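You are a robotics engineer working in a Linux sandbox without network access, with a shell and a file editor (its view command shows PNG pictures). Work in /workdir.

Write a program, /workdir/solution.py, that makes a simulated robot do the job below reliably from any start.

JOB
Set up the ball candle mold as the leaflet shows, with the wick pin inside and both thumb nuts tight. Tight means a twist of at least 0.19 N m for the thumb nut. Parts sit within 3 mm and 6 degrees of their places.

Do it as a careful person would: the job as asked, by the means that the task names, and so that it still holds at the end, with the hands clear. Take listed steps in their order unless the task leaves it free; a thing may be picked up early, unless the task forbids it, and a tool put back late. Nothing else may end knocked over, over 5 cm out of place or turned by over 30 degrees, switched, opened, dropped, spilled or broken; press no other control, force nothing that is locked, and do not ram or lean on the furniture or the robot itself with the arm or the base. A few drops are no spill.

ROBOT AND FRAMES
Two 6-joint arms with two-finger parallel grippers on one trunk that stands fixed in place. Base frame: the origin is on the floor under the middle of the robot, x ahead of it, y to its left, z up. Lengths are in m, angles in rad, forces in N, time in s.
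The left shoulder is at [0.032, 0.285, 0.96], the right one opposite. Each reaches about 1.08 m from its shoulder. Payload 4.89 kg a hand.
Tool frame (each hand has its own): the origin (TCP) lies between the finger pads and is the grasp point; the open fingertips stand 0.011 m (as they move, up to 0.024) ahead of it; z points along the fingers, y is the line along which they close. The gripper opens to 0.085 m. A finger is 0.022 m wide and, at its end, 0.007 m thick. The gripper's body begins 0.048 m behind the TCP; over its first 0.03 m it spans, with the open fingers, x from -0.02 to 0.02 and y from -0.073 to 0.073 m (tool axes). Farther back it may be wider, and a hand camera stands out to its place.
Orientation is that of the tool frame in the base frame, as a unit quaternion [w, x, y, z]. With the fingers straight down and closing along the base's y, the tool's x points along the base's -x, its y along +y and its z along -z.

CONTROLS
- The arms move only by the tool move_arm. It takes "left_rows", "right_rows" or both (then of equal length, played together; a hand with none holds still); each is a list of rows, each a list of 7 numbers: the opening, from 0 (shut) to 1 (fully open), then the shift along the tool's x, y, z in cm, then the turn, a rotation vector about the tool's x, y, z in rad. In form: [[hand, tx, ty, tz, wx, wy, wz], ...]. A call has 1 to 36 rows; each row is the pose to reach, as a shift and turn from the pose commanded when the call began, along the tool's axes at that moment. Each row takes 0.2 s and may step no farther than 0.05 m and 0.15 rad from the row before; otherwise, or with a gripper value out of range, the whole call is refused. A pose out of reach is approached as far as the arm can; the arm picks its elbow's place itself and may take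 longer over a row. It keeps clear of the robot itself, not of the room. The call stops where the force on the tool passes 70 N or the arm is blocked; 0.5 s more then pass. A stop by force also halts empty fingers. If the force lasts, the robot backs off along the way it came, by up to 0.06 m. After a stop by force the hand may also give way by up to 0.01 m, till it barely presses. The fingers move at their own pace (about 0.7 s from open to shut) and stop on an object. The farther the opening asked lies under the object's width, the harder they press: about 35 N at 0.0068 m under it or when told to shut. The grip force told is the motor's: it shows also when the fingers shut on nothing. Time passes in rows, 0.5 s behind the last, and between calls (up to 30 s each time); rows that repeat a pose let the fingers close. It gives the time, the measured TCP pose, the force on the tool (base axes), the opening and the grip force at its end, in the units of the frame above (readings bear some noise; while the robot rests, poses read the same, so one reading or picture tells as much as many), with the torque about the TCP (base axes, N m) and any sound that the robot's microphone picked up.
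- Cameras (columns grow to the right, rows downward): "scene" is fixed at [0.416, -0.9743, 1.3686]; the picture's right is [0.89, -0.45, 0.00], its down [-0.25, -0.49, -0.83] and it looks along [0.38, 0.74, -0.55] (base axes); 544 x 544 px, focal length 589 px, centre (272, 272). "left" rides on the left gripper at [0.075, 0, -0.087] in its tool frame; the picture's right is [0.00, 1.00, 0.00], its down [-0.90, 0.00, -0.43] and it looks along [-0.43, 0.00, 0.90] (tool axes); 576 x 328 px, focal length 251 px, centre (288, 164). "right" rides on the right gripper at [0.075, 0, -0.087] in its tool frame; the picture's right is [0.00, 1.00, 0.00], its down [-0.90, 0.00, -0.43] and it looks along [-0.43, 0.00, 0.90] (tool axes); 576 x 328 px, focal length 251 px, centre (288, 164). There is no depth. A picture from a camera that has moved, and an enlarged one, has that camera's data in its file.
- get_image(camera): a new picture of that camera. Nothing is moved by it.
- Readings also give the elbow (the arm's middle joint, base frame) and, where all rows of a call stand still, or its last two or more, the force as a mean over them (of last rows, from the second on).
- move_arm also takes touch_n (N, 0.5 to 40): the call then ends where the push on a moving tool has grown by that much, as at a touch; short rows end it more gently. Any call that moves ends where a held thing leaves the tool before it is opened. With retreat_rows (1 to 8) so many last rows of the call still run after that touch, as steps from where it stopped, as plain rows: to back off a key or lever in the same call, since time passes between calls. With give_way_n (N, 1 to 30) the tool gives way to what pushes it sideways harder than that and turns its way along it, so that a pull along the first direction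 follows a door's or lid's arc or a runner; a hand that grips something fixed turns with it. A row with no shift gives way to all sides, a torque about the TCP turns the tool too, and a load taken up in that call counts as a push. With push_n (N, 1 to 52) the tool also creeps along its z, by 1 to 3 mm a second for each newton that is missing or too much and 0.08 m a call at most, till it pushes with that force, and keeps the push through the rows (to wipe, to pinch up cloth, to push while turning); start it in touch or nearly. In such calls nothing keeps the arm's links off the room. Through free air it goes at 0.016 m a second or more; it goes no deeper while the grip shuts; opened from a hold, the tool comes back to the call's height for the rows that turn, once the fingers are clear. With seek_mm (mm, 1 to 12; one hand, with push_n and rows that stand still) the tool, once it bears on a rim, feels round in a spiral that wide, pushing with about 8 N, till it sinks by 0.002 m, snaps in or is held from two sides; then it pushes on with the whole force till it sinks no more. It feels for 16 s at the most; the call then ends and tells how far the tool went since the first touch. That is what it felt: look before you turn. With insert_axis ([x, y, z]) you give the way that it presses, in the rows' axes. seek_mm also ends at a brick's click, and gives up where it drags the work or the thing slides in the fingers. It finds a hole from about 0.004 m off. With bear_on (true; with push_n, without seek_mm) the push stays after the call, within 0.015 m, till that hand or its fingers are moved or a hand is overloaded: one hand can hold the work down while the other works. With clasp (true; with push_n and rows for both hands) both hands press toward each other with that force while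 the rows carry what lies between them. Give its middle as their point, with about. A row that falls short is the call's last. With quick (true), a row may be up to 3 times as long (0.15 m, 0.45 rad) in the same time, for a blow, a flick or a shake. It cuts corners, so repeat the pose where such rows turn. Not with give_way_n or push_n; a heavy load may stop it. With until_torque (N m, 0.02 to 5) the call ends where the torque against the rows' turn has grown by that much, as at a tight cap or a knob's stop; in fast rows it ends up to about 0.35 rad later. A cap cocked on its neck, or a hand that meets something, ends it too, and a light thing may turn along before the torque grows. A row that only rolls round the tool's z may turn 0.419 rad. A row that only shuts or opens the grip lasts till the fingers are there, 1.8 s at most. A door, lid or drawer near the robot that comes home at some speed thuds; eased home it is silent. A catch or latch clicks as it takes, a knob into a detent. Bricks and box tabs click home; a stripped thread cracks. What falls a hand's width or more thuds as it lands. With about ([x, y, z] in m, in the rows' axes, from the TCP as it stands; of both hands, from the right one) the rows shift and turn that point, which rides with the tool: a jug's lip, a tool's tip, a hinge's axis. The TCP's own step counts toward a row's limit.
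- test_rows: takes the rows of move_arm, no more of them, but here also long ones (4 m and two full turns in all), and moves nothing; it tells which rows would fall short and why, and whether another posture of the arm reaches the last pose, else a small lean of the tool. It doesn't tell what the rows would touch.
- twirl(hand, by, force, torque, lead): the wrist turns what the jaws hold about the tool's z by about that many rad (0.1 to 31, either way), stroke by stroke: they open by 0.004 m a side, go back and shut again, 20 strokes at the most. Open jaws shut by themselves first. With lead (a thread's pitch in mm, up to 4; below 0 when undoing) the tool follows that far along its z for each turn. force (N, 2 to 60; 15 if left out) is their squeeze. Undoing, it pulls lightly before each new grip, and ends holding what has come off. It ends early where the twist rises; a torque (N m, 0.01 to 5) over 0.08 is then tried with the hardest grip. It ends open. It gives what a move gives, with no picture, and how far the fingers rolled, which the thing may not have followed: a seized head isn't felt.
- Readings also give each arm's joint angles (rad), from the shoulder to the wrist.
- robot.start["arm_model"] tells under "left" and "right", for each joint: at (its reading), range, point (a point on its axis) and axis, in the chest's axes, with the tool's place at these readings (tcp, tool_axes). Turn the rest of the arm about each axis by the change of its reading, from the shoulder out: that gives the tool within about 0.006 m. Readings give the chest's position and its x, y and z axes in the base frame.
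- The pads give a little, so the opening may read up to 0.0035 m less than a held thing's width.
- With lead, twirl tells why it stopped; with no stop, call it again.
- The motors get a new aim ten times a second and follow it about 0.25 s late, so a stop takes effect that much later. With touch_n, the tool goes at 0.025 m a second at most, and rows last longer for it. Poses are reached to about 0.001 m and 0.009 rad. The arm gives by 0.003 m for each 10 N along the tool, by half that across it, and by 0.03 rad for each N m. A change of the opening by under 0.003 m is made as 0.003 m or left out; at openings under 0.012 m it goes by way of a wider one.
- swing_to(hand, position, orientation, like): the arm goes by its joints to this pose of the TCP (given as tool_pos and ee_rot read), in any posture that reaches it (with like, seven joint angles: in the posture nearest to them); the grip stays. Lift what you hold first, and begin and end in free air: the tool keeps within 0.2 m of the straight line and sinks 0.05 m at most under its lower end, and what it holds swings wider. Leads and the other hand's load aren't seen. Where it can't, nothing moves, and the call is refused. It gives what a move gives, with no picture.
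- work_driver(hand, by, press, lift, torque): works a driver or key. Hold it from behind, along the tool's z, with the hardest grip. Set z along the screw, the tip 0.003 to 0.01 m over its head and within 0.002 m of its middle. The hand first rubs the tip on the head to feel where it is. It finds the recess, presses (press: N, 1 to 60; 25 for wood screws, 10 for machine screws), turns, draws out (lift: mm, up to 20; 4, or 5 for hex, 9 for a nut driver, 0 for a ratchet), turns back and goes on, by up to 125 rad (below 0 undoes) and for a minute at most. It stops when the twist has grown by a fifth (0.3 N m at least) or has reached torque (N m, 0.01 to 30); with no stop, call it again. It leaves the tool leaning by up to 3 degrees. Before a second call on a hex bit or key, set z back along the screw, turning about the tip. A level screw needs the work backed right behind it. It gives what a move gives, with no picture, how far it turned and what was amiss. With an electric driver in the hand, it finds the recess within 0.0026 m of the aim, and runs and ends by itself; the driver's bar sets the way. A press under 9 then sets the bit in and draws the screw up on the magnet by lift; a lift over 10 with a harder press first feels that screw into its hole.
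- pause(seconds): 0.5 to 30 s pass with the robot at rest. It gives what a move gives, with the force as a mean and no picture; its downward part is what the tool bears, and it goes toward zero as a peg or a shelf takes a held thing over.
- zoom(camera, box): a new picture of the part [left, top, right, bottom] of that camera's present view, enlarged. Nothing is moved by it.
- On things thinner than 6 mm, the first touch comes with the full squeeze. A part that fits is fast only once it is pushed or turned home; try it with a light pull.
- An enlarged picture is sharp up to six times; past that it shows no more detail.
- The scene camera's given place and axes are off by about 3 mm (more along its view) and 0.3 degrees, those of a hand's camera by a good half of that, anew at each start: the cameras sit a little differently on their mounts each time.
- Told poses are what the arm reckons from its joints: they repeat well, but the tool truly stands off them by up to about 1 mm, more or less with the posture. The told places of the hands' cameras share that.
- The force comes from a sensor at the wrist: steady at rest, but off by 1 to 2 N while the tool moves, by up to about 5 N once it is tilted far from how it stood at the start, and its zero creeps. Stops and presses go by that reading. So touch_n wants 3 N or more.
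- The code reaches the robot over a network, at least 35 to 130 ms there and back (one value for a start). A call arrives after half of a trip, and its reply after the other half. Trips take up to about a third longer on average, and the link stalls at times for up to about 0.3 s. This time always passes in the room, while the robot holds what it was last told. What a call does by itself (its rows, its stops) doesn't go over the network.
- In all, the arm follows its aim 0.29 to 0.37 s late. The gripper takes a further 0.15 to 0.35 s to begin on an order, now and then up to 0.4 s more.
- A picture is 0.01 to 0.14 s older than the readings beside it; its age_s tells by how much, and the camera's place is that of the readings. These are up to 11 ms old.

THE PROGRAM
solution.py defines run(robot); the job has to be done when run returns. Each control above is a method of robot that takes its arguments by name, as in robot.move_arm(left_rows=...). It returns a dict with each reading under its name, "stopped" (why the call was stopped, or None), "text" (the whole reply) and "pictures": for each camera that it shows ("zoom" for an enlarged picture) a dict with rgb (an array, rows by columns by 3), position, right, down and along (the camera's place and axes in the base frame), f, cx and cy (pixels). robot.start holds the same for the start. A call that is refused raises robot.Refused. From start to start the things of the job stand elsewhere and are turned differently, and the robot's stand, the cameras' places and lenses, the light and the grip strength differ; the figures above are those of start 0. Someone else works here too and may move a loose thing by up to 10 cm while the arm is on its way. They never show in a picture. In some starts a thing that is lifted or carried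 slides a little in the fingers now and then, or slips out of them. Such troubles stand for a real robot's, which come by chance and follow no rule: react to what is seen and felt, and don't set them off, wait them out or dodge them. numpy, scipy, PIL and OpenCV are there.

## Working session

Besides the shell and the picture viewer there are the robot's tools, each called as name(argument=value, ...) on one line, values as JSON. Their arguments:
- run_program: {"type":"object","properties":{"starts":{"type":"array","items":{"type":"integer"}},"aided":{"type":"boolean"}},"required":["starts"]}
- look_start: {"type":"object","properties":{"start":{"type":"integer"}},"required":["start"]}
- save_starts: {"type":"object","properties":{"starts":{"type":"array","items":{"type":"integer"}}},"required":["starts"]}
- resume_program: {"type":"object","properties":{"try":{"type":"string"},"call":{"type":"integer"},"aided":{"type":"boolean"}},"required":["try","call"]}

Start 0 reads:
t: 0.0
left_tool_pos: [0.5287, 0.1864, 1.049]
left_ee_rot: [-0.001, -0.001, 1.0, -0.001]
left_contact_force: [0.0, 0.0, 0.0]
left_moment: [0.0, 0.0, 0.0]
left_opening: 0.0852
left_gripper_force: 0.1
left_joint angles: [0.202, 0.061, 0.0, 1.751, 1.81, 1.569, 0.204]
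left_elbow: [0.0838, 0.4079, 1.3839]
right_tool_pos: [0.524, -0.2003, 0.9929]
right_ee_rot: [0.0, 0.0, 1.0, 0.0]
right_contact_force: [0.0, 0.0, 0.0]
right_moment: [0.0, 0.0, 0.0]
right_opening: 0.0852
right_gripper_force: 0.0
right_joint angles: [0.178, 0.077, 0.0, 1.883, 1.96, 1.571, 0.18]
right_elbow: [0.0909, -0.4071, 1.3841]
chest position: [-0.0001, -0.0002, 0.9602]
chest axes: [[1.0, 0.0, 0.0], [0.0, 1.0, 0.0], [0.0, 0.0, 1.0]]
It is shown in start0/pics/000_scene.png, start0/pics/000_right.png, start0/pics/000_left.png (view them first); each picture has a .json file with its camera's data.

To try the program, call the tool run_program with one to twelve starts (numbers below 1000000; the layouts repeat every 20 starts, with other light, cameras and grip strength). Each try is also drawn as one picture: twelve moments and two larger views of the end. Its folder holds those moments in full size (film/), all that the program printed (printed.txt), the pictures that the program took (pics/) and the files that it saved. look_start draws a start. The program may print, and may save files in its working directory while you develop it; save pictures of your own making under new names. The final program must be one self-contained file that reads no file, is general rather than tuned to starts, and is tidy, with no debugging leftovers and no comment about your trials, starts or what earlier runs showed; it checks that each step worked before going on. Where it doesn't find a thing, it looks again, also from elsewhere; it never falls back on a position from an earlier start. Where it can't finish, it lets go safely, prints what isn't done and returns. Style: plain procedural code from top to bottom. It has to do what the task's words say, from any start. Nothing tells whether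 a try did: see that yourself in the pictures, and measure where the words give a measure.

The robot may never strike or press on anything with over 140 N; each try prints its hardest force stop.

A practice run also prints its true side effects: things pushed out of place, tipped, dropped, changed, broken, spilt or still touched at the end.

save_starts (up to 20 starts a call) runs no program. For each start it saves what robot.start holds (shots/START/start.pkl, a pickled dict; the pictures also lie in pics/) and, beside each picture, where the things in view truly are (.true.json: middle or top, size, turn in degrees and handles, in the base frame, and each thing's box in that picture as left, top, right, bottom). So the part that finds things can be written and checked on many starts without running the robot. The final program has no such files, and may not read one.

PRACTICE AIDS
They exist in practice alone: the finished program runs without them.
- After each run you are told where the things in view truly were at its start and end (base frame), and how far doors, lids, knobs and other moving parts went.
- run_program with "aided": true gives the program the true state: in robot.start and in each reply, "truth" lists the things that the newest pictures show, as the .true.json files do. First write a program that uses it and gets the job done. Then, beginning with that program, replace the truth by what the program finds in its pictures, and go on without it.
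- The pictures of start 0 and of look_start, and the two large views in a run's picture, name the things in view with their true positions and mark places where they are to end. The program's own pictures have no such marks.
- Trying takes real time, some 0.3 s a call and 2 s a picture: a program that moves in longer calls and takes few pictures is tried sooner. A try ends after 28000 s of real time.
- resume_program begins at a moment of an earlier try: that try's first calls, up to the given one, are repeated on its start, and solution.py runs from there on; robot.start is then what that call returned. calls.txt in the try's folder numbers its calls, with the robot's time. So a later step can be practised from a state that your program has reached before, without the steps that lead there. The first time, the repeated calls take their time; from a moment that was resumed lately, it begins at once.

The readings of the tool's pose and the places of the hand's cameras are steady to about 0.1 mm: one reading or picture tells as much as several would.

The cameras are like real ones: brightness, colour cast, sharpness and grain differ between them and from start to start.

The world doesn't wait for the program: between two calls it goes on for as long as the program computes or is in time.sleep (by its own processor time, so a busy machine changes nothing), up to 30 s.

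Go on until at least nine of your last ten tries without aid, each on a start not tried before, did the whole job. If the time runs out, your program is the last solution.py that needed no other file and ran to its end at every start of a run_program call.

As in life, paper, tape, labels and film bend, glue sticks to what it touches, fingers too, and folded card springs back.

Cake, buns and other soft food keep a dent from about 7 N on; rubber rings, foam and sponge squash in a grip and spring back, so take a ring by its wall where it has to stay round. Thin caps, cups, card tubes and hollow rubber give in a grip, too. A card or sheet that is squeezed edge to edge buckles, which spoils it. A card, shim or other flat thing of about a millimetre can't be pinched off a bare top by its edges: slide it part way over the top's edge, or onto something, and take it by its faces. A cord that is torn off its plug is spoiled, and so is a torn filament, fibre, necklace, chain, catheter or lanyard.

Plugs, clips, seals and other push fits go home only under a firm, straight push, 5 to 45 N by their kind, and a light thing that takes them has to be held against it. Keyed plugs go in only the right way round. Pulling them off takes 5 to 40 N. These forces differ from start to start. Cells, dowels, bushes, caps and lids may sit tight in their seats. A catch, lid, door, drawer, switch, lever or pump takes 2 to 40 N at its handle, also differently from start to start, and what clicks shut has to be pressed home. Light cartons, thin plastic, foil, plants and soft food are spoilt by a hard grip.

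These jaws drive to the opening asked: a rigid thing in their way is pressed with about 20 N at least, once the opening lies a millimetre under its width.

```bash
cd /workdir; ls -laR . | head -50; cat start0/pics/*.json
```

```text
.:
total 16
drwxr-xr-x  4 agent agent 4096 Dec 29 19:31 .
drwxr-xr-x 22 root  root  4096 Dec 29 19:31 ..
drwxr-xr-x  2 agent agent 4096 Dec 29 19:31 pics
drwxr-xr-x  3 agent agent 4096 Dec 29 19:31 start0

./pics:
total 8
drwxr-xr-x 2 agent agent 4096 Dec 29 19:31 .
drwxr-xr-x 4 agent agent 4096 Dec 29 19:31 ..

./start0:
total 12
drwxr-xr-x 3 agent agent 4096 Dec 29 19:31 .
drwxr-xr-x 4 agent agent 4096 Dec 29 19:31 ..
drwxr-xr-x 2 agent agent 4096 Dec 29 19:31 pics

./start0/pics:
total 940
drwxr-xr-x 2 agent agent   4096 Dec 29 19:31 .
drwxr-xr-x 3 agent agent   4096 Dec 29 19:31 ..
-rw-r--r-- 1 agent agent    197 Jan  1  1970 000_left.json
-rw-r--r-- 1 agent agent 245019 Jan  1  1970 000_left.png
-rw-r--r-- 1 agent agent    197 Jan  1  1970 000_right.json
-rw-r--r-- 1 agent agent 254239 Jan  1  1970 000_right.png
-rw-r--r-- 1 agent agent    196 Jan  1  1970 000_scene.json
-rw-r--r-- 1 agent agent 436874 Jan  1  1970 000_scene.png
{"position": [0.4536, 0.1874, 1.1356], "right": [-0.0001, 1.0, -0.0003], "down": [0.9029, 0.0003, 0.4299], "along": [0.4299, -0.0003, -0.9029], "f": 251.4, "cx": 288.0, "cy": 164.0, "age_s": 0.031}{"position": [0.4487, -0.2008, 1.0812], "right": [0.0014, 1.0, 0.0003], "down": [0.9021, -0.0014, 0.4315], "along": [0.4315, -0.0004, -0.9021], "f": 251.4, "cx": 288.0, "cy": 164.0, "age_s": 0.048}{"position": [0.416, -0.9743, 1.3686], "right": [0.891, -0.454, 0.0], "down": [-0.2518, -0.4942, -0.8321], "along": [0.3778, 0.7414, -0.5547], "f": 589.4, "cx": 272.0, "cy": 272.0, "age_s": 0.075}
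```

View /workdir/start0/pics/000_scene.png

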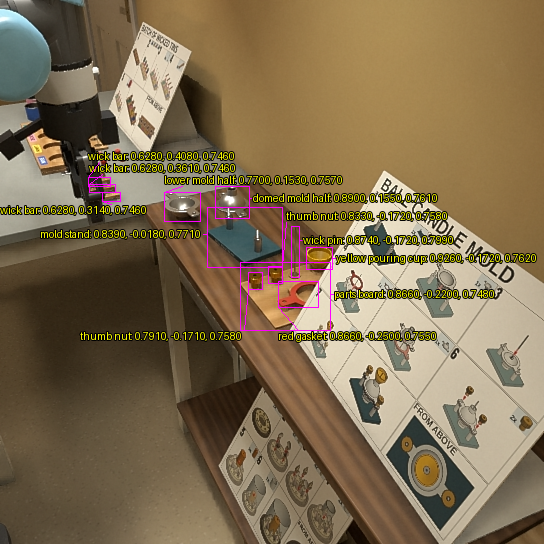

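View /workdir/start0/pics/000_right.png

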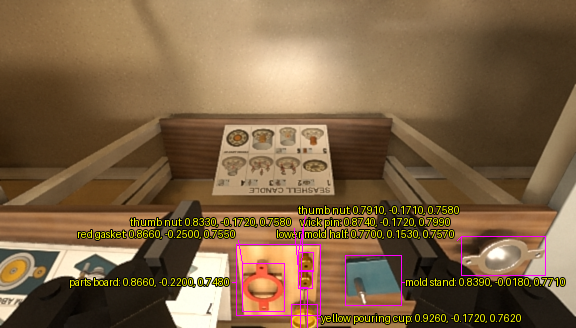

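View /workdir/start0/pics/000_left.png

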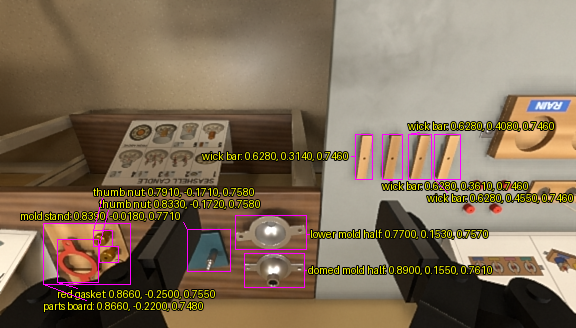

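save_starts(starts=[0,1,2,3,4,5,6,7,8,9,10,11,12,13,14,15,16,17,18,19])

```text
shots/0: start.pkl, pics/000_scene.true.json, pics/000_right.true.json, pics/000_left.true.json
shots/1: start.pkl, pics/000_scene.true.json, pics/000_right.true.json, pics/000_left.true.json
shots/2: start.pkl, pics/000_scene.true.json, pics/000_right.true.json, pics/000_left.true.json
shots/3: start.pkl, pics/000_scene.true.json, pics/000_right.true.json, pics/000_left.true.json
shots/4: start.pkl, pics/000_scene.true.json, pics/000_right.true.json, pics/000_left.true.json
shots/5: start.pkl, pics/000_scene.true.json, pics/000_right.true.json, pics/000_left.true.json
shots/6: start.pkl, pics/000_scene.true.json, pics/000_right.true.json, pics/000_left.true.json
shots/7: start.pkl, pics/000_scene.true.json, pics/000_right.true.json, pics/000_left.true.json
shots/8: start.pkl, pics/000_scene.true.json, pics/000_right.true.json, pics/000_left.true.json
shots/9: start.pkl, pics/000_scene.true.json, pics/000_right.true.json, pics/000_left.true.json
shots/10: start.pkl, pics/000_scene.true.json, pics/000_right.true.json, pics/000_left.true.json
shots/11: start.pkl, pics/000_scene.true.json, pics/000_right.true.json, pics/000_left.true.json
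shots/12: start.pkl, pics/000_scene.true.json, pics/000_right.true.json, pics/000_left.true.json
shots/13: start.pkl, pics/000_scene.true.json, pics/000_right.true.json, pics/000_left.true.json
shots/14: start.pkl, pics/000_scene.true.json, pics/000_right.true.json, pics/000_left.true.json
shots/15: start.pkl, pics/000_scene.true.json, pics/000_right.true.json, pics/000_left.true.json
shots/16: start.pkl, pics/000_scene.true.json, pics/000_right.true.json, pics/000_left.true.json
shots/17: start.pkl, pics/000_scene.true.json, pics/000_right.true.json, pics/000_left.true.json
shots/18: start.pkl, pics/000_scene.true.json, pics/000_right.true.json, pics/000_left.true.json
shots/19: start.pkl, pics/000_scene.true.json, pics/000_right.true.json, pics/000_left.true.json
```

```bash
cd /workdir; ls shots shots/0 shots/0/pics; cat shots/0/pics/*.true.json; nproc; free -g; python3 -V; pip list 2>/dev/null
```

```text
shots:
0
1
10
11
12
13
14
15
16
17
18
19
2
3
4
5
6
7
8
9

shots/0:
pics
start.pkl

shots/0/pics:
000_left.json
000_left.png
000_left.true.json
000_right.json
000_right.png
000_right.true.json
000_scene.json
000_scene.png
000_scene.true.json
{"time_s": 0.0, "things": [{"name": "mold stand", "centre": [0.839, -0.018, 0.771], "size": [0.15, 0.09, 0.062], "yaw": -83.0, "tilt": 0, "foot_top_z": [0.74, 0.802], "box": [187, 229, 230, 271]}, {"name": "lower mold half", "centre": [0.77, 0.153, 0.757], "size": [0.13, 0.078, 0.034], "yaw": -82.0, "tilt": 0, "foot_top_z": [0.74, 0.774], "box": [235, 215, 306, 249]}, {"name": "wick pin", "centre": [0.874, -0.172, 0.799], "size": [0.014, 0.014, 0.108], "yaw": -90.0, "tilt": 0, "foot_top_z": [0.745, 0.853]}, {"name": "red gasket", "centre": [0.866, -0.25, 0.755], "size": [0.13, 0.078, 0.003], "yaw": 0.0, "tilt": 0, "foot_top_z":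 [0.754, 0.757], "box": [57, 239, 98, 282]}, {"name": "domed mold half", "centre": [0.89, 0.155, 0.761], "size": [0.13, 0.078, 0.042], "yaw": -91.0, "tilt": 0, "foot_top_z": [0.74, 0.782], "box": [244, 253, 304, 287]}, {"name": "yellow pouring cup", "centre": [0.926, -0.172, 0.762], "size": [0.048, 0.046, 0.035], "yaw": -90.0, "tilt": 0, "foot_top_z": [0.745, 0.78]}, {"name": "thumb nut", "centre": [0.833, -0.172, 0.758], "size": [0.025, 0.024, 0.026], "yaw": -90.0, "tilt": 0, "foot_top_z": [0.745, 0.771], "box": [99, 246, 118, 262]}, {"name": "thumb nut", "centre": [0.791, -0.171, 0.758], "size": [0.025, 0.024, 0.026], "yaw": -90.0, "tilt": 0, "foot_top_z": [0.745, 0.771], "box": [93, 230, 112, 246]}, {"name": "wick bar", "centre": [0.628, 0.314, 0.746], "size": [0.08, 0.016, 0.012], "yaw": 0.0, "tilt": 0, "foot_top_z": [0.74, 0.752], "box": [355, 134, 372, 179]}, {"name": "wick bar", "centre": [0.628, 0.361, 0.746], "size": [0.08, 0.016, 0.012], "yaw": 0.0, "tilt": 0, "foot_top_z": [0.74, 0.752], "box": [382, 134, 402, 179]}, {"name": "wick bar", "centre": [0.628, 0.408, 0.746], "size": [0.08, 0.016, 0.012], "yaw": 0.0, "tilt": 0, "foot_top_z": [0.74, 0.752], "box": [408, 134, 431, 179]}, {"name": "wick bar", "centre": [0.628, 0.455, 0.746], "size": [0.08, 0.016, 0.012], "yaw": 0.0, "tilt": 0, "foot_top_z": [0.74, 0.752], "box": [434, 134, 460, 179]}, {"name": "parts board", "centre": [0.866, -0.22, 0.748], "size": [0.147, 0.19, 0.016], "yaw": -90.0, "tilt": 0, "foot_top_z": [0.74, 0.756], "box": [43, 223, 130, 284]}]}{"time_s": 0.0, "things": [{"name": "mold stand", "centre": [0.839, -0.018, 0.771], "size": [0.15, 0.09, 0.062], "yaw": -83.0, "tilt": 0, "foot_top_z": [0.74, 0.802], "box": [345, 255, 401, 305]}, {"name": "lower mold half", "centre": [0.77, 0.153, 0.757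], "size": [0.13, 0.078, 0.034], "yaw": -82.0, "tilt": 0, "foot_top_z": [0.74, 0.774], "box": [461, 236, 545, 275]}, {"name": "wick pin", "centre": [0.874, -0.172, 0.799], "size": [0.014, 0.014, 0.108], "yaw": -90.0, "tilt": 0, "foot_top_z": [0.745, 0.853], "box": [300, 287, 307, 328]}, {"name": "red gasket", "centre": [0.866, -0.25, 0.755], "size": [0.13, 0.078, 0.003], "yaw": 0.0, "tilt": 0, "foot_top_z": [0.754, 0.757], "box": [242, 263, 284, 311]}, {"name": "domed mold half", "centre": [0.89, 0.155, 0.761], "size": [0.13, 0.078, 0.042], "yaw": -91.0, "tilt": 0, "foot_top_z": [0.74, 0.782]}, {"name": "yellow pouring cup", "centre": [0.926, -0.172, 0.762], "size": [0.048, 0.046, 0.035], "yaw": -90.0, "tilt": 0, "foot_top_z": [0.745, 0.78], "box": [291, 304, 317, 328]}, {"name": "thumb nut", "centre": [0.833, -0.172, 0.758], "size": [0.025, 0.024, 0.026], "yaw": -90.0, "tilt": 0, "foot_top_z": [0.745, 0.771], "box": [298, 270, 312, 288]}, {"name": "thumb nut", "centre": [0.791, -0.171, 0.758], "size": [0.025, 0.024, 0.026], "yaw": -90.0, "tilt": 0, "foot_top_z": [0.745, 0.771], "box": [298, 252, 313, 271]}, {"name": "wick bar", "centre": [0.628, 0.314, 0.746], "size": [0.08, 0.016, 0.012], "yaw": 0.0, "tilt": 0, "foot_top_z": [0.74, 0.752]}, {"name": "wick bar", "centre": [0.628, 0.361, 0.746], "size": [0.08, 0.016, 0.012], "yaw": 0.0, "tilt": 0, "foot_top_z": [0.74, 0.752]}, {"name": "wick bar", "centre": [0.628, 0.408, 0.746], "size": [0.08, 0.016, 0.012], "yaw": 0.0, "tilt": 0, "foot_top_z": [0.74, 0.752]}, {"name": "wick bar", "centre": [0.628, 0.455, 0.746], "size": [0.08, 0.016, 0.012], "yaw": 0.0, "tilt": 0, "foot_top_z": [0.74, 0.752]}, {"name": "parts board", "centre": [0.866, -0.22, 0.748], "size": [0.147, 0.19, 0.016], "yaw": -90.0, "tilt": 0, "foot_top_z": [0.74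, 0.756], "box": [236, 244, 320, 315]}]}{"time_s": 0.0, "things": [{"name": "mold stand", "centre": [0.839, -0.018, 0.771], "size": [0.15, 0.09, 0.062], "yaw": -83.0, "tilt": 0, "foot_top_z": [0.74, 0.802], "box": [207, 207, 282, 267]}, {"name": "lower mold half", "centre": [0.77, 0.153, 0.757], "size": [0.13, 0.078, 0.034], "yaw": -82.0, "tilt": 0, "foot_top_z": [0.74, 0.774], "box": [164, 192, 200, 221]}, {"name": "wick pin", "centre": [0.874, -0.172, 0.799], "size": [0.014, 0.014, 0.108], "yaw": -90.0, "tilt": 0, "foot_top_z": [0.745, 0.853], "box": [291, 226, 299, 277]}, {"name": "red gasket", "centre": [0.866, -0.25, 0.755], "size": [0.13, 0.078, 0.003], "yaw": 0.0, "tilt": 0, "foot_top_z": [0.754, 0.757], "box": [278, 281, 318, 307]}, {"name": "domed mold half", "centre": [0.89, 0.155, 0.761], "size": [0.13, 0.078, 0.042], "yaw": -91.0, "tilt": 0, "foot_top_z": [0.74, 0.782], "box": [215, 186, 249, 218]}, {"name": "yellow pouring cup", "centre": [0.926, -0.172, 0.762], "size": [0.048, 0.046, 0.035], "yaw": -90.0, "tilt": 0, "foot_top_z": [0.745, 0.78], "box": [306, 247, 332, 269]}, {"name": "thumb nut", "centre": [0.833, -0.172, 0.758], "size": [0.025, 0.024, 0.026], "yaw": -90.0, "tilt": 0, "foot_top_z": [0.745, 0.771], "box": [268, 266, 282, 283]}, {"name": "thumb nut", "centre": [0.791, -0.171, 0.758], "size": [0.025, 0.024, 0.026], "yaw": -90.0, "tilt": 0, "foot_top_z": [0.745, 0.771], "box": [248, 272, 262, 289]}, {"name": "wick bar", "centre": [0.628, 0.314, 0.746], "size": [0.08, 0.016, 0.012], "yaw": 0.0, "tilt": 0, "foot_top_z": [0.74, 0.752], "box": [102, 192, 120, 201]}, {"name": "wick bar", "centre": [0.628, 0.361, 0.746], "size": [0.08, 0.016, 0.012], "yaw": 0.0, "tilt": 0, "foot_top_z": [0.74, 0.752], "box": [89, 184, 115, 192]}, {"name": "wick bar",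 "centre": [0.628, 0.408, 0.746], "size": [0.08, 0.016, 0.012], "yaw": 0.0, "tilt": 0, "foot_top_z": [0.74, 0.752], "box": [88, 177, 110, 186]}, {"name": "wick bar", "centre": [0.628, 0.455, 0.746], "size": [0.08, 0.016, 0.012], "yaw": 0.0, "tilt": 0, "foot_top_z": [0.74, 0.752]}, {"name": "parts board", "centre": [0.866, -0.22, 0.748], "size": [0.147, 0.19, 0.016], "yaw": -90.0, "tilt": 0, "foot_top_z": [0.74, 0.756], "box": [240, 262, 330, 330]}]}2
               total        used        free      shared  buff/cache   available
Mem:               3           0           3           0           0           3
Swap:              0           0           0
Python 3.13.15
```

```bash
cd /workdir; cat > show.py <<'E'
import json,glob,pickle
import numpy as np
from PIL import Image
for s in range(20):
    T={}
    for c in ['scene','left','right']:
        for t in json.load(open(f'shots/{s}/pics/000_{c}.true.json'))['things']:
            T[(t['name'],tuple(t['centre']))]=t
    d=pickle.load(open(f'shots/{s}/start.pkl','rb'))
    print('start',s, d['pictures']['scene']['position'], d['pictures']['scene']['f'], d['left_tool_pos'], d['right_tool_pos'], d['chest position'])
    for k,t in T.items():
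        print('   ',t['name'],t['centre'],t['size'],t['yaw'],t['tilt'],t['foot_top_z'])
print(d.keys())
print(d['arm_model'])
print(d['text'])
ims=[Image.open(f'shots/{s}/pics/000_scene.png') for s in range(20)]
for k in range(0,20,6):
    W=Image.new('RGB',(544*3,544*2))
    for i,im in enumerate(ims[k:k+6]): W.paste(im,(544*(i%3),544*(i//3)))
    W.save(f'/tmp/scenes{k}.png')
E
python3 show.py | grep -v "wick bar"
```

```text
start 0 [ 0.416  -0.9743  1.3686] 589.4 [0.5287, 0.1864, 1.049] [0.524, -0.2003, 0.9929] [-0.0001, -0.0002, 0.9602]
    mold stand [0.839, -0.018, 0.771] [0.15, 0.09, 0.062] -83.0 0 [0.74, 0.802]
    lower mold half [0.77, 0.153, 0.757] [0.13, 0.078, 0.034] -82.0 0 [0.74, 0.774]
    wick pin [0.874, -0.172, 0.799] [0.014, 0.014, 0.108] -90.0 0 [0.745, 0.853]
    red gasket [0.866, -0.25, 0.755] [0.13, 0.078, 0.003] 0.0 0 [0.754, 0.757]
    domed mold half [0.89, 0.155, 0.761] [0.13, 0.078, 0.042] -91.0 0 [0.74, 0.782]
    yellow pouring cup [0.926, -0.172, 0.762] [0.048, 0.046, 0.035] -90.0 0 [0.745, 0.78]
    thumb nut [0.833, -0.172, 0.758] [0.025, 0.024, 0.026] -90.0 0 [0.745, 0.771]
    thumb nut [0.791, -0.171, 0.758] [0.025, 0.024, 0.026] -90.0 0 [0.745, 0.771]
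    parts board [0.866, -0.22, 0.748] [0.147, 0.19, 0.016] -90.0 0 [0.74, 0.756]
start 1 [ 0.4035 -0.8752  1.4888] 558.8 [0.5402, 0.1493, 1.0403] [0.5232, -0.3136, 1.0077] [-0.0001, 0.0001, 0.9598]
    mold stand [0.813, -0.027, 0.771] [0.15, 0.09, 0.062] -77.0 0 [0.74, 0.802]
    lower mold half [0.765, 0.142, 0.757] [0.13, 0.078, 0.034] -89.0 0 [0.74, 0.774]
    wick pin [0.865, -0.154, 0.799] [0.014, 0.014, 0.108] -89.0 0 [0.745, 0.853]
    red gasket [0.858, -0.232, 0.755] [0.13, 0.078, 0.003] 1.0 0 [0.754, 0.757]
    domed mold half [0.919, 0.146, 0.761] [0.13, 0.078, 0.042] -75.0 0 [0.74, 0.782]
    yellow pouring cup [0.917, -0.153, 0.762] [0.048, 0.046, 0.035] -89.0 0 [0.745, 0.78]
    thumb nut [0.824, -0.154, 0.758] [0.025, 0.024, 0.026] -89.0 0 [0.745, 0.771]
    thumb nut [0.782, -0.154, 0.758] [0.025, 0.024, 0.026] -89.0 0 [0.745, 0.771]
    leaflet [0.841, -0.515, 0.873] [0.42, 0.193, 0.265] -90.0 0 [0.74, 1.005]
    parts board [0.857, -0.202, 0.748] [0.147, 0.19, 0.016] -89.0 0 [0.74, 0.756]
start 2 [-0.0061  0.0044  1.5069] 260.9 [0.5305, 0.1807, 1.0388] [0.5973, -0.2161, 1.0385] [0.0001, 0.0, 0.96]
    mold stand [0.852, -0.015, 0.771] [0.15, 0.09, 0.062] -97.0 0 [0.74, 0.802]
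    lower mold half [0.784, 0.157, 0.757] [0.13, 0.078, 0.034] -86.0 0 [0.74, 0.774]
    wick pin [0.885, -0.157, 0.799] [0.014, 0.014, 0.108] -90.0 0 [0.745, 0.853]
    red gasket [0.877, -0.235, 0.755] [0.13, 0.078, 0.003] 0.0 0 [0.754, 0.757]
    domed mold half [0.911, 0.159, 0.761] [0.13, 0.078, 0.042] -100.0 0 [0.74, 0.782]
    yellow pouring cup [0.937, -0.157, 0.762] [0.048, 0.046, 0.035] -90.0 0 [0.745, 0.78]
    thumb nut [0.844, -0.157, 0.758] [0.025, 0.024, 0.026] -90.0 0 [0.745, 0.771]
    thumb nut [0.802, -0.157, 0.758] [0.025, 0.024, 0.026] -90.0 0 [0.745, 0.771]
    parts board [0.877, -0.206, 0.748] [0.147, 0.19, 0.016] -90.0 0 [0.74, 0.756]
    leaflet [0.844, -0.516, 0.873] [0.42, 0.193, 0.265] -89.0 0 [0.74, 1.005]
start 3 [ 0.4014 -0.8812  1.5121] 567.8 [0.5371, 0.16, 1.0569] [0.5111, -0.3182, 1.0705] [-0.0001, -0.0, 0.9599]
    mold stand [0.817, -0.045, 0.771] [0.15, 0.09, 0.062] -92.0 0 [0.74, 0.802]
    lower mold half [0.787, 0.133, 0.757] [0.13, 0.078, 0.034] -102.0 0 [0.74, 0.774]
    wick pin [0.821, -0.174, 0.799] [0.014, 0.014, 0.108] -89.0 0 [0.745, 0.853]
    red gasket [0.814, -0.252, 0.755] [0.13, 0.078, 0.003] 1.0 0 [0.754, 0.757]
    domed mold half [0.939, 0.136, 0.761] [0.13, 0.078, 0.042] -90.0 0 [0.74, 0.782]
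    yellow pouring cup [0.873, -0.173, 0.762] [0.048, 0.046, 0.035] -89.0 0 [0.745, 0.78]
    thumb nut [0.78, -0.174, 0.758] [0.025, 0.024, 0.026] -89.0 0 [0.745, 0.771]
    thumb nut [0.738, -0.175, 0.758] [0.025, 0.024, 0.026] -89.0 0 [0.745, 0.771]
start 4 [-0.0059  0.0046  1.5072] 247.0 [0.5322, 0.177, 0.9929] [0.5986, -0.3116, 1.0742] [0.0, 0.0002, 0.9601]
    mold stand [0.874, -0.036, 0.771] [0.15, 0.09, 0.062] -74.0 0 [0.74, 0.802]
    lower mold half [0.784, 0.161, 0.757] [0.13, 0.078, 0.034] -84.0 0 [0.74, 0.774]
    wick pin [0.86, -0.165, 0.799] [0.014, 0.014, 0.108] -90.0 0 [0.745, 0.853]
    red gasket [0.852, -0.243, 0.755] [0.13, 0.078, 0.003] 0.0 0 [0.754, 0.757]
    domed mold half [0.889, 0.15, 0.761] [0.13, 0.078, 0.042] -89.0 0 [0.74, 0.782]
    yellow pouring cup [0.912, -0.165, 0.762] [0.048, 0.046, 0.035] -90.0 0 [0.745, 0.78]
    thumb nut [0.819, -0.165, 0.758] [0.025, 0.024, 0.026] -90.0 0 [0.745, 0.771]
    thumb nut [0.777, -0.165, 0.758] [0.025, 0.024, 0.026] -90.0 0 [0.745, 0.771]
    leaflet [0.852, -0.525, 0.873] [0.42, 0.193, 0.265] -85.0 0 [0.74, 1.005]
    parts board [0.852, -0.213, 0.748] [0.147, 0.19, 0.016] -90.0 0 [0.74, 0.756]
start 5 [-0.0047  0.0061  1.5095] 267.2 [0.5192, 0.212, 0.9922] [0.5999, -0.2463, 0.9959] [-0.0003, -0.0001, 0.96]
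    mold stand [0.826, -0.029, 0.771] [0.15, 0.09, 0.062] -89.0 0 [0.74, 0.802]
    lower mold half [0.786, 0.157, 0.757] [0.13, 0.078, 0.034] -84.0 0 [0.74, 0.774]
    wick pin [0.852, -0.153, 0.799] [0.014, 0.014, 0.108] -86.0 0 [0.745, 0.853]
    red gasket [0.849, -0.232, 0.755] [0.13, 0.078, 0.003] 4.0 0 [0.754, 0.757]
    domed mold half [0.937, 0.112, 0.761] [0.13, 0.078, 0.042] -92.0 0 [0.74, 0.782]
    yellow pouring cup [0.904, -0.15, 0.762] [0.048, 0.046, 0.035] -86.0 0 [0.745, 0.78]
    thumb nut [0.811, -0.156, 0.758] [0.025, 0.024, 0.026] -86.0 0 [0.745, 0.771]
    thumb nut [0.769, -0.159, 0.758] [0.025, 0.024, 0.026] -86.0 0 [0.745, 0.771]
    parts board [0.847, -0.202, 0.748] [0.147, 0.19, 0.016] -86.0 0 [0.74, 0.756]
    leaflet [0.851, -0.524, 0.873] [0.42, 0.193, 0.265] -84.0 0 [0.74, 1.005]
    red wick stopper [0.683, 0.525, 0.746] [0.016, 0.016, 0.013] -90.0 0 [0.74, 0.753]
start 6 [ 0.3748 -0.6949  1.6319] 588.1 [0.6799, 0.2782, 1.0354] [0.5601, -0.219, 1.0624] [0.0001, -0.0001, 0.96]
    mold stand [0.805, -0.041, 0.771] [0.15, 0.09, 0.062] -87.0 0 [0.74, 0.802]
    lower mold half [0.783, 0.124, 0.757] [0.13, 0.078, 0.034] -100.0 0 [0.74, 0.774]
    wick pin [0.835, -0.16, 0.799] [0.014, 0.014, 0.108] -90.0 0 [0.745, 0.853]
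    red gasket [0.827, -0.238, 0.755] [0.13, 0.078, 0.003] 0.0 0 [0.754, 0.757]
    domed mold half [0.912, 0.148, 0.761] [0.13, 0.078, 0.042] -87.0 0 [0.74, 0.782]
    yellow pouring cup [0.887, -0.16, 0.762] [0.048, 0.046, 0.035] -90.0 0 [0.745, 0.78]
    thumb nut [0.794, -0.16, 0.758] [0.025, 0.024, 0.026] -90.0 0 [0.745, 0.771]
    thumb nut [0.752, -0.159, 0.758] [0.025, 0.024, 0.026] -90.0 0 [0.745, 0.771]
    red wick stopper [0.683, 0.525, 0.746] [0.016, 0.016, 0.013] -90.0 0 [0.74, 0.753]
    red wick stopper [0.733, 0.525, 0.746] [0.016, 0.016, 0.013] -90.0 0 [0.74, 0.753]
    parts board [0.827, -0.208, 0.748] [0.147, 0.19, 0.016] -90.0 0 [0.74, 0.756]
start 7 [ 0.1705 -0.9064  1.0915] 537.3 [0.6873, 0.3003, 0.9982] [0.6209, -0.2523, 1.0416] [-0.0, -0.0001, 0.9599]
    mold stand [0.89, -0.031, 0.771] [0.15, 0.09, 0.062] -118.0 0 [0.74, 0.802]
    lower mold half [0.777, 0.163, 0.757] [0.13, 0.078, 0.034] -93.0 0 [0.74, 0.774]
    wick pin [0.86, -0.165, 0.799] [0.014, 0.014, 0.108] -90.0 0 [0.745, 0.853]
    red gasket [0.852, -0.243, 0.755] [0.13, 0.078, 0.003] 0.0 0 [0.754, 0.757]
    domed mold half [0.909, 0.151, 0.761] [0.13, 0.078, 0.042] -108.0 0 [0.74, 0.782]
    yellow pouring cup [0.912, -0.165, 0.762] [0.048, 0.046, 0.035] -90.0 0 [0.745, 0.78]
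    thumb nut [0.819, -0.165, 0.758] [0.025, 0.024, 0.026] -90.0 0 [0.745, 0.771]
    thumb nut [0.777, -0.165, 0.758] [0.025, 0.024, 0.026] -90.0 0 [0.745, 0.771]
    red wick stopper [0.683, 0.525, 0.746] [0.016, 0.016, 0.013] -90.0 0 [0.74, 0.753]
    red wick stopper [0.733, 0.525, 0.746] [0.016, 0.016, 0.013] -90.0 0 [0.74, 0.753]
    parts board [0.852, -0.213, 0.748] [0.147, 0.19, 0.016] -90.0 0 [0.74, 0.756]
    leaflet [0.862, -0.519, 0.873] [0.42, 0.193, 0.265] -92.0 0 [0.74, 1.005]
start 8 [-0.009  -0.0123  1.5037] 271.1 [0.6214, 0.1782, 1.0875] [0.6844, -0.3781, 0.9994] [-0.0, -0.0, 0.9599]
    mold stand [0.849, -0.015, 0.771] [0.15, 0.09, 0.062] -83.0 0 [0.74, 0.802]
    lower mold half [0.763, 0.16, 0.757] [0.13, 0.078, 0.034] -91.0 0 [0.74, 0.774]
    wick pin [0.844, -0.14, 0.799] [0.014, 0.014, 0.108] -89.0 0 [0.745, 0.853]
    red gasket [0.837, -0.218, 0.755] [0.13, 0.078, 0.003] 1.0 0 [0.754, 0.757]
    domed mold half [0.913, 0.158, 0.761] [0.13, 0.078, 0.042] -90.0 0 [0.74, 0.782]
    yellow pouring cup [0.896, -0.14, 0.762] [0.048, 0.046, 0.035] -89.0 0 [0.745, 0.78]
    thumb nut [0.803, -0.14, 0.758] [0.025, 0.024, 0.026] -89.0 0 [0.745, 0.771]
    thumb nut [0.761, -0.141, 0.758] [0.025, 0.024, 0.026] -89.0 0 [0.745, 0.771]
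    leaflet [0.838, -0.526, 0.873] [0.42, 0.193, 0.265] -90.0 0 [0.74, 1.005]
    parts board [0.837, -0.189, 0.748] [0.147, 0.19, 0.016] -89.0 0 [0.74, 0.756]
start 9 [-0.0068 -0.0138  1.5073] 228.7 [0.707, 0.3076, 0.9893] [0.5879, -0.2749, 1.0486] [0.0001, 0.0001, 0.96]
    mold stand [0.843, -0.016, 0.771] [0.15, 0.09, 0.062] -88.0 0 [0.74, 0.802]
    lower mold half [0.77, 0.145, 0.757] [0.13, 0.078, 0.034] -81.0 0 [0.74, 0.774]
    wick pin [0.838, -0.148, 0.799] [0.014, 0.014, 0.108] -88.0 0 [0.745, 0.853]
    red gasket [0.833, -0.226, 0.755] [0.13, 0.078, 0.003] 2.0 0 [0.754, 0.757]
    domed mold half [0.933, 0.161, 0.761] [0.13, 0.078, 0.042] -92.0 0 [0.74, 0.782]
    yellow pouring cup [0.89, -0.146, 0.762] [0.048, 0.046, 0.035] -88.0 0 [0.745, 0.78]
    thumb nut [0.797, -0.149, 0.758] [0.025, 0.024, 0.026] -88.0 0 [0.745, 0.771]
    thumb nut [0.755, -0.151, 0.758] [0.025, 0.024, 0.026] -88.0 0 [0.745, 0.771]
    red wick stopper [0.683, 0.525, 0.746] [0.016, 0.016, 0.013] -90.0 0 [0.74, 0.753]
    red wick stopper [0.733, 0.525, 0.746] [0.016, 0.016, 0.013] -90.0 0 [0.74, 0.753]
    parts board [0.832, -0.197, 0.748] [0.147, 0.19, 0.016] -88.0 0 [0.74, 0.756]
    waxed wick [0.698, 0.65, 0.781] [0.02, 0.02, 0.074] -90.0 0 [0.744, 0.818]
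start 10 [-0.     -0.0083  1.5194] 230.1 [0.6039, 0.2713, 1.0384] [0.6647, -0.3583, 0.9902] [-0.0001, 0.0, 0.96]
    mold stand [0.892, -0.032, 0.771] [0.15, 0.09, 0.062] -96.0 0 [0.74, 0.802]
    lower mold half [0.76, 0.163, 0.757] [0.13, 0.078, 0.034] -92.0 0 [0.74, 0.774]
    wick pin [0.847, -0.156, 0.799] [0.014, 0.014, 0.108] -89.0 0 [0.745, 0.853]
    red gasket [0.84, -0.234, 0.755] [0.13, 0.078, 0.003] 1.0 0 [0.754, 0.757]
    domed mold half [0.913, 0.152, 0.761] [0.13, 0.078, 0.042] -91.0 0 [0.74, 0.782]
    yellow pouring cup [0.899, -0.155, 0.762] [0.048, 0.046, 0.035] -89.0 0 [0.745, 0.78]
    thumb nut [0.806, -0.157, 0.758] [0.025, 0.024, 0.026] -89.0 0 [0.745, 0.771]
    thumb nut [0.764, -0.157, 0.758] [0.025, 0.024, 0.026] -89.0 0 [0.745, 0.771]
    leaflet [0.843, -0.526, 0.873] [0.42, 0.193, 0.265] -83.0 0 [0.74, 1.005]
    parts board [0.84, -0.204, 0.748] [0.147, 0.19, 0.016] -89.0 0 [0.74, 0.756]
    red wick stopper [0.683, 0.525, 0.746] [0.016, 0.016, 0.013] -90.0 0 [0.74, 0.753]
    red wick stopper [0.733, 0.525, 0.746] [0.016, 0.016, 0.013] -90.0 0 [0.74, 0.753]
start 11 [-6.7000e-03 -9.0000e-04  1.5056e+00] 262.7 [0.6183, 0.267, 1.0777] [0.6286, -0.3291, 1.0694] [-0.0002, -0.0001, 0.96]
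    mold stand [0.89, -0.037, 0.771] [0.15, 0.09, 0.062] -121.0 0 [0.74, 0.802]
    lower mold half [0.767, 0.144, 0.757] [0.13, 0.078, 0.034] -93.0 0 [0.74, 0.774]
    wick pin [0.884, -0.174, 0.799] [0.014, 0.014, 0.108] -87.0 0 [0.745, 0.853]
    red gasket [0.88, -0.253, 0.755] [0.13, 0.078, 0.003] 3.0 0 [0.754, 0.757]
    domed mold half [0.922, 0.142, 0.761] [0.13, 0.078, 0.042] -86.0 0 [0.74, 0.782]
    yellow pouring cup [0.936, -0.172, 0.762] [0.048, 0.046, 0.035] -87.0 0 [0.745, 0.78]
    thumb nut [0.843, -0.176, 0.758] [0.025, 0.024, 0.026] -87.0 0 [0.745, 0.771]
    thumb nut [0.801, -0.178, 0.758] [0.025, 0.024, 0.026] -87.0 0 [0.745, 0.771]
    leaflet [0.847, -0.534, 0.873] [0.42, 0.193, 0.265] -91.0 0 [0.74, 1.005]
    parts board [0.878, -0.223, 0.748] [0.147, 0.19, 0.016] -87.0 0 [0.74, 0.756]
    red wick stopper [0.683, 0.525, 0.746] [0.016, 0.016, 0.013] -90.0 0 [0.74, 0.753]
    red wick stopper [0.733, 0.525, 0.746] [0.016, 0.016, 0.013] -90.0 0 [0.74, 0.753]
start 12 [-0.0017  0.0088  1.5156] 275.6 [0.6825, 0.2282, 1.0231] [0.6625, -0.3352, 1.056] [0.0002, 0.0, 0.9598]
    mold stand [0.814, -0.019, 0.771] [0.15, 0.09, 0.062] -89.0 0 [0.74, 0.802]
    lower mold half [0.761, 0.157, 0.757] [0.13, 0.078, 0.034] -89.0 0 [0.74, 0.774]
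    wick pin [0.837, -0.151, 0.799] [0.014, 0.014, 0.108] -97.0 0 [0.745, 0.853]
    red gasket [0.819, -0.227, 0.755] [0.13, 0.078, 0.003] -7.0 0 [0.754, 0.757]
    domed mold half [0.924, 0.157, 0.761] [0.13, 0.078, 0.042] -98.0 0 [0.74, 0.782]
    yellow pouring cup [0.888, -0.158, 0.762] [0.048, 0.046, 0.035] -97.0 0 [0.745, 0.78]
    thumb nut [0.796, -0.146, 0.758] [0.025, 0.024, 0.026] -97.0 0 [0.745, 0.771]
    thumb nut [0.754, -0.141, 0.758] [0.025, 0.024, 0.026] -97.0 0 [0.745, 0.771]
    leaflet [0.853, -0.531, 0.873] [0.42, 0.193, 0.265] -86.0 0 [0.74, 1.005]
    parts board [0.823, -0.198, 0.748] [0.147, 0.19, 0.016] -97.0 0 [0.74, 0.756]
    red wick stopper [0.683, 0.525, 0.746] [0.016, 0.016, 0.013] -90.0 0 [0.74, 0.753]
    red wick stopper [0.733, 0.525, 0.746] [0.016, 0.016, 0.013] -90.0 0 [0.74, 0.753]
start 13 [0.0251 0.768  1.2512] 747.3 [0.6843, 0.2221, 1.0178] [0.7145, -0.3256, 0.9803] [0.0, 0.0002, 0.96]
    mold stand [0.838, -0.026, 0.771] [0.15, 0.09, 0.062] -122.0 0 [0.74, 0.802]
    lower mold half [0.782, 0.152, 0.757] [0.13, 0.078, 0.034] -97.0 0 [0.74, 0.774]
    wick pin [0.875, -0.157, 0.799] [0.014, 0.014, 0.108] -91.0 0 [0.745, 0.853]
    red gasket [0.866, -0.235, 0.755] [0.13, 0.078, 0.003] -1.0 0 [0.754, 0.757]
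    domed mold half [0.905, 0.16, 0.761] [0.13, 0.078, 0.042] -91.0 0 [0.74, 0.782]
    yellow pouring cup [0.927, -0.158, 0.762] [0.048, 0.046, 0.035] -91.0 0 [0.745, 0.78]
    thumb nut [0.834, -0.156, 0.758] [0.025, 0.024, 0.026] -91.0 0 [0.745, 0.771]
    thumb nut [0.792, -0.156, 0.758] [0.025, 0.024, 0.026] -91.0 0 [0.745, 0.771]
    leaflet [0.84, -0.522, 0.873] [0.42, 0.193, 0.265] -96.0 0 [0.74, 1.005]
    parts board [0.866, -0.205, 0.748] [0.147, 0.19, 0.016] -91.0 0 [0.74, 0.756]
    red wick stopper [0.683, 0.525, 0.746] [0.016, 0.016, 0.013] -90.0 0 [0.74, 0.753]
    red wick stopper [0.733, 0.525, 0.746] [0.016, 0.016, 0.013] -90.0 0 [0.74, 0.753]
start 14 [-1.1000e-03 -1.0864e+00  1.5872e+00] 747.3 [0.5156, 0.2204, 1.0857] [0.6919, -0.3472, 0.9945] [-0.0001, 0.0, 0.9601]
    mold stand [0.824, -0.041, 0.771] [0.15, 0.09, 0.062] -90.0 0 [0.74, 0.802]
    lower mold half [0.802, 0.161, 0.757] [0.13, 0.078, 0.034] -95.0 0 [0.74, 0.774]
    wick pin [0.866, -0.169, 0.799] [0.014, 0.014, 0.108] -88.0 0 [0.745, 0.853]
    red gasket [0.861, -0.247, 0.755] [0.13, 0.078, 0.003] 2.0 0 [0.754, 0.757]
    domed mold half [0.921, 0.135, 0.761] [0.13, 0.078, 0.042] -105.0 0 [0.74, 0.782]
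    yellow pouring cup [0.918, -0.166, 0.762] [0.048, 0.046, 0.035] -88.0 0 [0.745, 0.78]
    thumb nut [0.825, -0.17, 0.758] [0.025, 0.024, 0.026] -88.0 0 [0.745, 0.771]
    thumb nut [0.783, -0.172, 0.758] [0.025, 0.024, 0.026] -88.0 0 [0.745, 0.771]
    leaflet [0.871, -0.522, 0.873] [0.42, 0.193, 0.265] -91.0 0 [0.74, 1.005]
    parts board [0.86, -0.217, 0.748] [0.147, 0.19, 0.016] -88.0 0 [0.74, 0.756]
start 15 [-0.0104 -0.0064  1.5005] 267.0 [0.6391, 0.1503, 1.0178] [0.6713, -0.2633, 1.0321] [0.0, 0.0003, 0.9601]
    mold stand [0.812, -0.044, 0.771] [0.15, 0.09, 0.062] -99.0 0 [0.74, 0.802]
    lower mold half [0.791, 0.122, 0.757] [0.13, 0.078, 0.034] -84.0 0 [0.74, 0.774]
    wick pin [0.876, -0.17, 0.799] [0.014, 0.014, 0.108] -91.0 0 [0.745, 0.853]
    red gasket [0.867, -0.248, 0.755] [0.13, 0.078, 0.003] -1.0 0 [0.754, 0.757]
    domed mold half [0.903, 0.134, 0.761] [0.13, 0.078, 0.042] -87.0 0 [0.74, 0.782]
    yellow pouring cup [0.928, -0.171, 0.762] [0.048, 0.046, 0.035] -91.0 0 [0.745, 0.78]
    thumb nut [0.835, -0.17, 0.758] [0.025, 0.024, 0.026] -91.0 0 [0.745, 0.771]
    thumb nut [0.793, -0.17, 0.758] [0.025, 0.024, 0.026] -91.0 0 [0.745, 0.771]
    parts board [0.867, -0.219, 0.748] [0.147, 0.19, 0.016] -91.0 0 [0.74, 0.756]
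    leaflet [0.837, -0.526, 0.873] [0.42, 0.193, 0.265] -87.0 0 [0.74, 1.005]
start 16 [-0.0069  0.0025  1.5053] 268.0 [0.6243, 0.2024, 1.0309] [0.5199, -0.2088, 1.0396] [0.0002, 0.0, 0.9601]
    mold stand [0.877, -0.03, 0.771] [0.15, 0.09, 0.062] -69.0 0 [0.74, 0.802]
    lower mold half [0.8, 0.156, 0.757] [0.13, 0.078, 0.034] -87.0 0 [0.74, 0.774]
    wick pin [0.861, -0.163, 0.799] [0.014, 0.014, 0.108] -88.0 0 [0.745, 0.853]
    red gasket [0.855, -0.241, 0.755] [0.13, 0.078, 0.003] 2.0 0 [0.754, 0.757]
    domed mold half [0.919, 0.145, 0.761] [0.13, 0.078, 0.042] -96.0 0 [0.74, 0.782]
    yellow pouring cup [0.913, -0.161, 0.762] [0.048, 0.046, 0.035] -88.0 0 [0.745, 0.78]
    thumb nut [0.82, -0.164, 0.758] [0.025, 0.024, 0.026] -88.0 0 [0.745, 0.771]
    thumb nut [0.778, -0.165, 0.758] [0.025, 0.024, 0.026] -88.0 0 [0.745, 0.771]
    red wick stopper [0.683, 0.525, 0.746] [0.016, 0.016, 0.013] -90.0 0 [0.74, 0.753]
    red wick stopper [0.733, 0.525, 0.746] [0.016, 0.016, 0.013] -90.0 0 [0.74, 0.753]
    parts board [0.855, -0.211, 0.748] [0.147, 0.19, 0.016] -88.0 0 [0.74, 0.756]
start 17 [-0.0034 -0.0187  1.5156] 233.7 [0.6053, 0.1666, 1.0378] [0.6309, -0.3229, 0.995] [-0.0, -0.0001, 0.9601]
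    mold stand [0.858, -0.025, 0.771] [0.15, 0.09, 0.062] -119.0 0 [0.74, 0.802]
    lower mold half [0.798, 0.149, 0.757] [0.13, 0.078, 0.034] -92.0 0 [0.74, 0.774]
    wick pin [0.863, -0.16, 0.799] [0.014, 0.014, 0.108] -89.0 0 [0.745, 0.853]
    red gasket [0.856, -0.238, 0.755] [0.13, 0.078, 0.003] 1.0 0 [0.754, 0.757]
    domed mold half [0.899, 0.163, 0.761] [0.13, 0.078, 0.042] -92.0 0 [0.74, 0.782]
    yellow pouring cup [0.915, -0.159, 0.762] [0.048, 0.046, 0.035] -89.0 0 [0.745, 0.78]
    thumb nut [0.822, -0.161, 0.758] [0.025, 0.024, 0.026] -89.0 0 [0.745, 0.771]
    thumb nut [0.78, -0.162, 0.758] [0.025, 0.024, 0.026] -89.0 0 [0.745, 0.771]
    leaflet [0.836, -0.536, 0.873] [0.42, 0.193, 0.265] -91.0 0 [0.74, 1.005]
    parts board [0.856, -0.209, 0.748] [0.147, 0.19, 0.016] -89.0 0 [0.74, 0.756]
start 18 [-8.0000e-04  2.9000e-03  1.5167e+00] 246.1 [0.6875, 0.1955, 1.003] [0.5207, -0.3159, 1.0068] [-0.0001, 0.0002, 0.9602]
    mold stand [0.821, -0.036, 0.771] [0.15, 0.09, 0.062] -75.0 0 [0.74, 0.802]
    lower mold half [0.773, 0.165, 0.757] [0.13, 0.078, 0.034] -88.0 0 [0.74, 0.774]
    wick pin [0.869, -0.169, 0.799] [0.014, 0.014, 0.108] -91.0 0 [0.745, 0.853]
    red gasket [0.86, -0.247, 0.755] [0.13, 0.078, 0.003] -1.0 0 [0.754, 0.757]
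    domed mold half [0.92, 0.159, 0.761] [0.13, 0.078, 0.042] -81.0 0 [0.74, 0.782]
    yellow pouring cup [0.921, -0.17, 0.762] [0.048, 0.046, 0.035] -91.0 0 [0.745, 0.78]
    thumb nut [0.828, -0.168, 0.758] [0.025, 0.024, 0.026] -91.0 0 [0.745, 0.771]
    thumb nut [0.786, -0.167, 0.758] [0.025, 0.024, 0.026] -91.0 0 [0.745, 0.771]
    leaflet [0.84, -0.521, 0.873] [0.42, 0.193, 0.265] -89.0 0 [0.74, 1.005]
    red wick stopper [0.683, 0.525, 0.746] [0.016, 0.016, 0.013] -90.0 0 [0.74, 0.753]
    red wick stopper [0.733, 0.525, 0.746] [0.016, 0.016, 0.013] -90.0 0 [0.74, 0.753]
    parts board [0.86, -0.217, 0.748] [0.147, 0.19, 0.016] -91.0 0 [0.74, 0.756]
start 19 [ 0.2477 -0.8368  1.3903] 508.3 [0.542, 0.143, 1.0561] [0.6905, -0.4064, 1.0634] [0.0001, 0.0, 0.96]
    mold stand [0.844, -0.023, 0.771] [0.15, 0.09, 0.062] -89.0 0 [0.74, 0.802]
    lower mold half [0.788, 0.152, 0.757] [0.13, 0.078, 0.034] -100.0 0 [0.74, 0.774]
    wick pin [0.86, -0.165, 0.799] [0.014, 0.014, 0.108] -90.0 0 [0.745, 0.853]
    red gasket [0.852, -0.243, 0.755] [0.13, 0.078, 0.003] 0.0 0 [0.754, 0.757]
    domed mold half [0.935, 0.144, 0.761] [0.13, 0.078, 0.042] -92.0 0 [0.74, 0.782]
    yellow pouring cup [0.912, -0.165, 0.762] [0.048, 0.046, 0.035] -90.0 0 [0.745, 0.78]
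    thumb nut [0.819, -0.165, 0.758] [0.025, 0.024, 0.026] -90.0 0 [0.745, 0.771]
    thumb nut [0.777, -0.165, 0.758] [0.025, 0.024, 0.026] -90.0 0 [0.745, 0.771]
    leaflet [0.839, -0.523, 0.873] [0.42, 0.193, 0.265] -93.0 0 [0.74, 1.005]
    parts board [0.852, -0.213, 0.748] [0.147, 0.19, 0.016] -90.0 0 [0.74, 0.756]
dict_keys(['stopped', 'text', 't', 'left_tool_pos', 'left_ee_rot', 'left_contact_force', 'left_moment', 'left_opening', 'left_gripper_force', 'left_joint angles', 'left_elbow', 'right_tool_pos', 'right_ee_rot', 'right_contact_force', 'right_moment', 'right_opening', 'right_gripper_force', 'right_joint angles', 'right_elbow', 'chest position', 'chest axes', 'pictures', 'arm_model'])
{'left': {'at': [0.27838, 0.13352, 0.0, 1.65091, 1.7846, 1.57062, 0.27821], 'range': [[-2.96706, 2.96706], [-1.65806, 1.95477], [0.0, 0.0], [0.03491, 2.86234], [-1.15192, 4.76475], [-2.96706, 2.96706], [-3.05433, 3.05433]], 'point': [[0.06, 0.42, 0.0], [0.0221, 0.2873, 0.0], [0.0221, 0.2873, 0.0], [0.1125, 0.3977, 0.4212], [0.4808, 0.2924, 0.3381], [0.4459, 0.1703, 0.3381], [0.5421, 0.1428, 0.2381]], 'axis': [[0.0, 0.0, -1.0], [0.2748, 0.9615, 0.0], [0.0, 0.0, 0.0], [0.2748, 0.9615, 0.0], [-0.2748, -0.9615, 0.0], [0.9615, -0.2748, 0.0001], [-0.0001, 0.0001, 1.0]], 'slides': [False, False, False, False, False, False, False], 'tcp': [0.5421, 0.1428, 0.0961], 'tool_axes': [[-1.0, 0.0001, -0.0001], [0.0001, 1.0, -0.0001], [0.0001, -0.0001, -1.0]]}, 'right': {'at': [-0.19251, 0.3077, 0.0, 1.41616, 1.72421, 1.5708, -0.19268], 'range': [[-2.96706, 2.96706], [-1.65806, 1.95477], [0.0, 0.0], [0.03491, 2.86234], [-1.15192, 4.76475], [-2.96706, 2.96706], [-3.05433, 3.05433]], 'point': [[0.06, -0.42, 0.0], [0.0864, -0.2846, 0.0], [0.0864, -0.2846, 0.0], [0.1877, -0.4378, 0.405], [0.5679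, -0.5119, 0.3453], [0.5922, -0.3872, 0.3453], [0.6904, -0.4064, 0.2453]], 'axis': [[0.0, 0.0, 1.0], [0.1913, 0.9815, 0.0], [0.0, 0.0, 0.0], [0.1913, 0.9815, 0.0], [-0.1913, -0.9815, 0.0], [-0.9815, 0.1913, -0.0004], [0.0004, -0.0001, -1.0]], 'slides': [False, False, False, False, False, False, False], 'tcp': [0.6905, -0.4064, 0.1033], 'tool_axes': [[-1.0, -0.0002, -0.0004], [-0.0002, 1.0, -0.0001], [0.0004, -0.0001, -1.0]]}}
t: 0.0
left_tool_pos: [0.542, 0.143, 1.0561]
left_ee_rot: [0.0, 0.0, 1.0, 0.0]
left_contact_force: [0.0, 0.0, 0.0]
left_moment: [0.0, 0.0, 0.0]
left_opening: 0.0851
left_gripper_force: 0.1
left_joint angles: [0.279, 0.133, 0.0, 1.651, 1.784, 1.571, 0.278]
left_elbow: [0.1121, 0.3982, 1.381]
right_tool_pos: [0.6905, -0.4064, 1.0634]
right_ee_rot: [0.0, 0.0, 1.0, 0.0]
right_contact_force: [0.0, 0.0, 0.0]
right_moment: [0.0, 0.0, 0.0]
right_opening: 0.0851
right_gripper_force: 0.0
right_joint angles: [-0.192, 0.307, 0.0, 1.415, 1.724, 1.571, -0.192]
right_elbow: [0.188, -0.4383, 1.3651]
chest position: [0.0001, 0.0, 0.96]
chest axes: [[1.0, 0.0, 0.0], [0.0, 1.0, 0.0], [0.0, 0.0, 1.0]]
```

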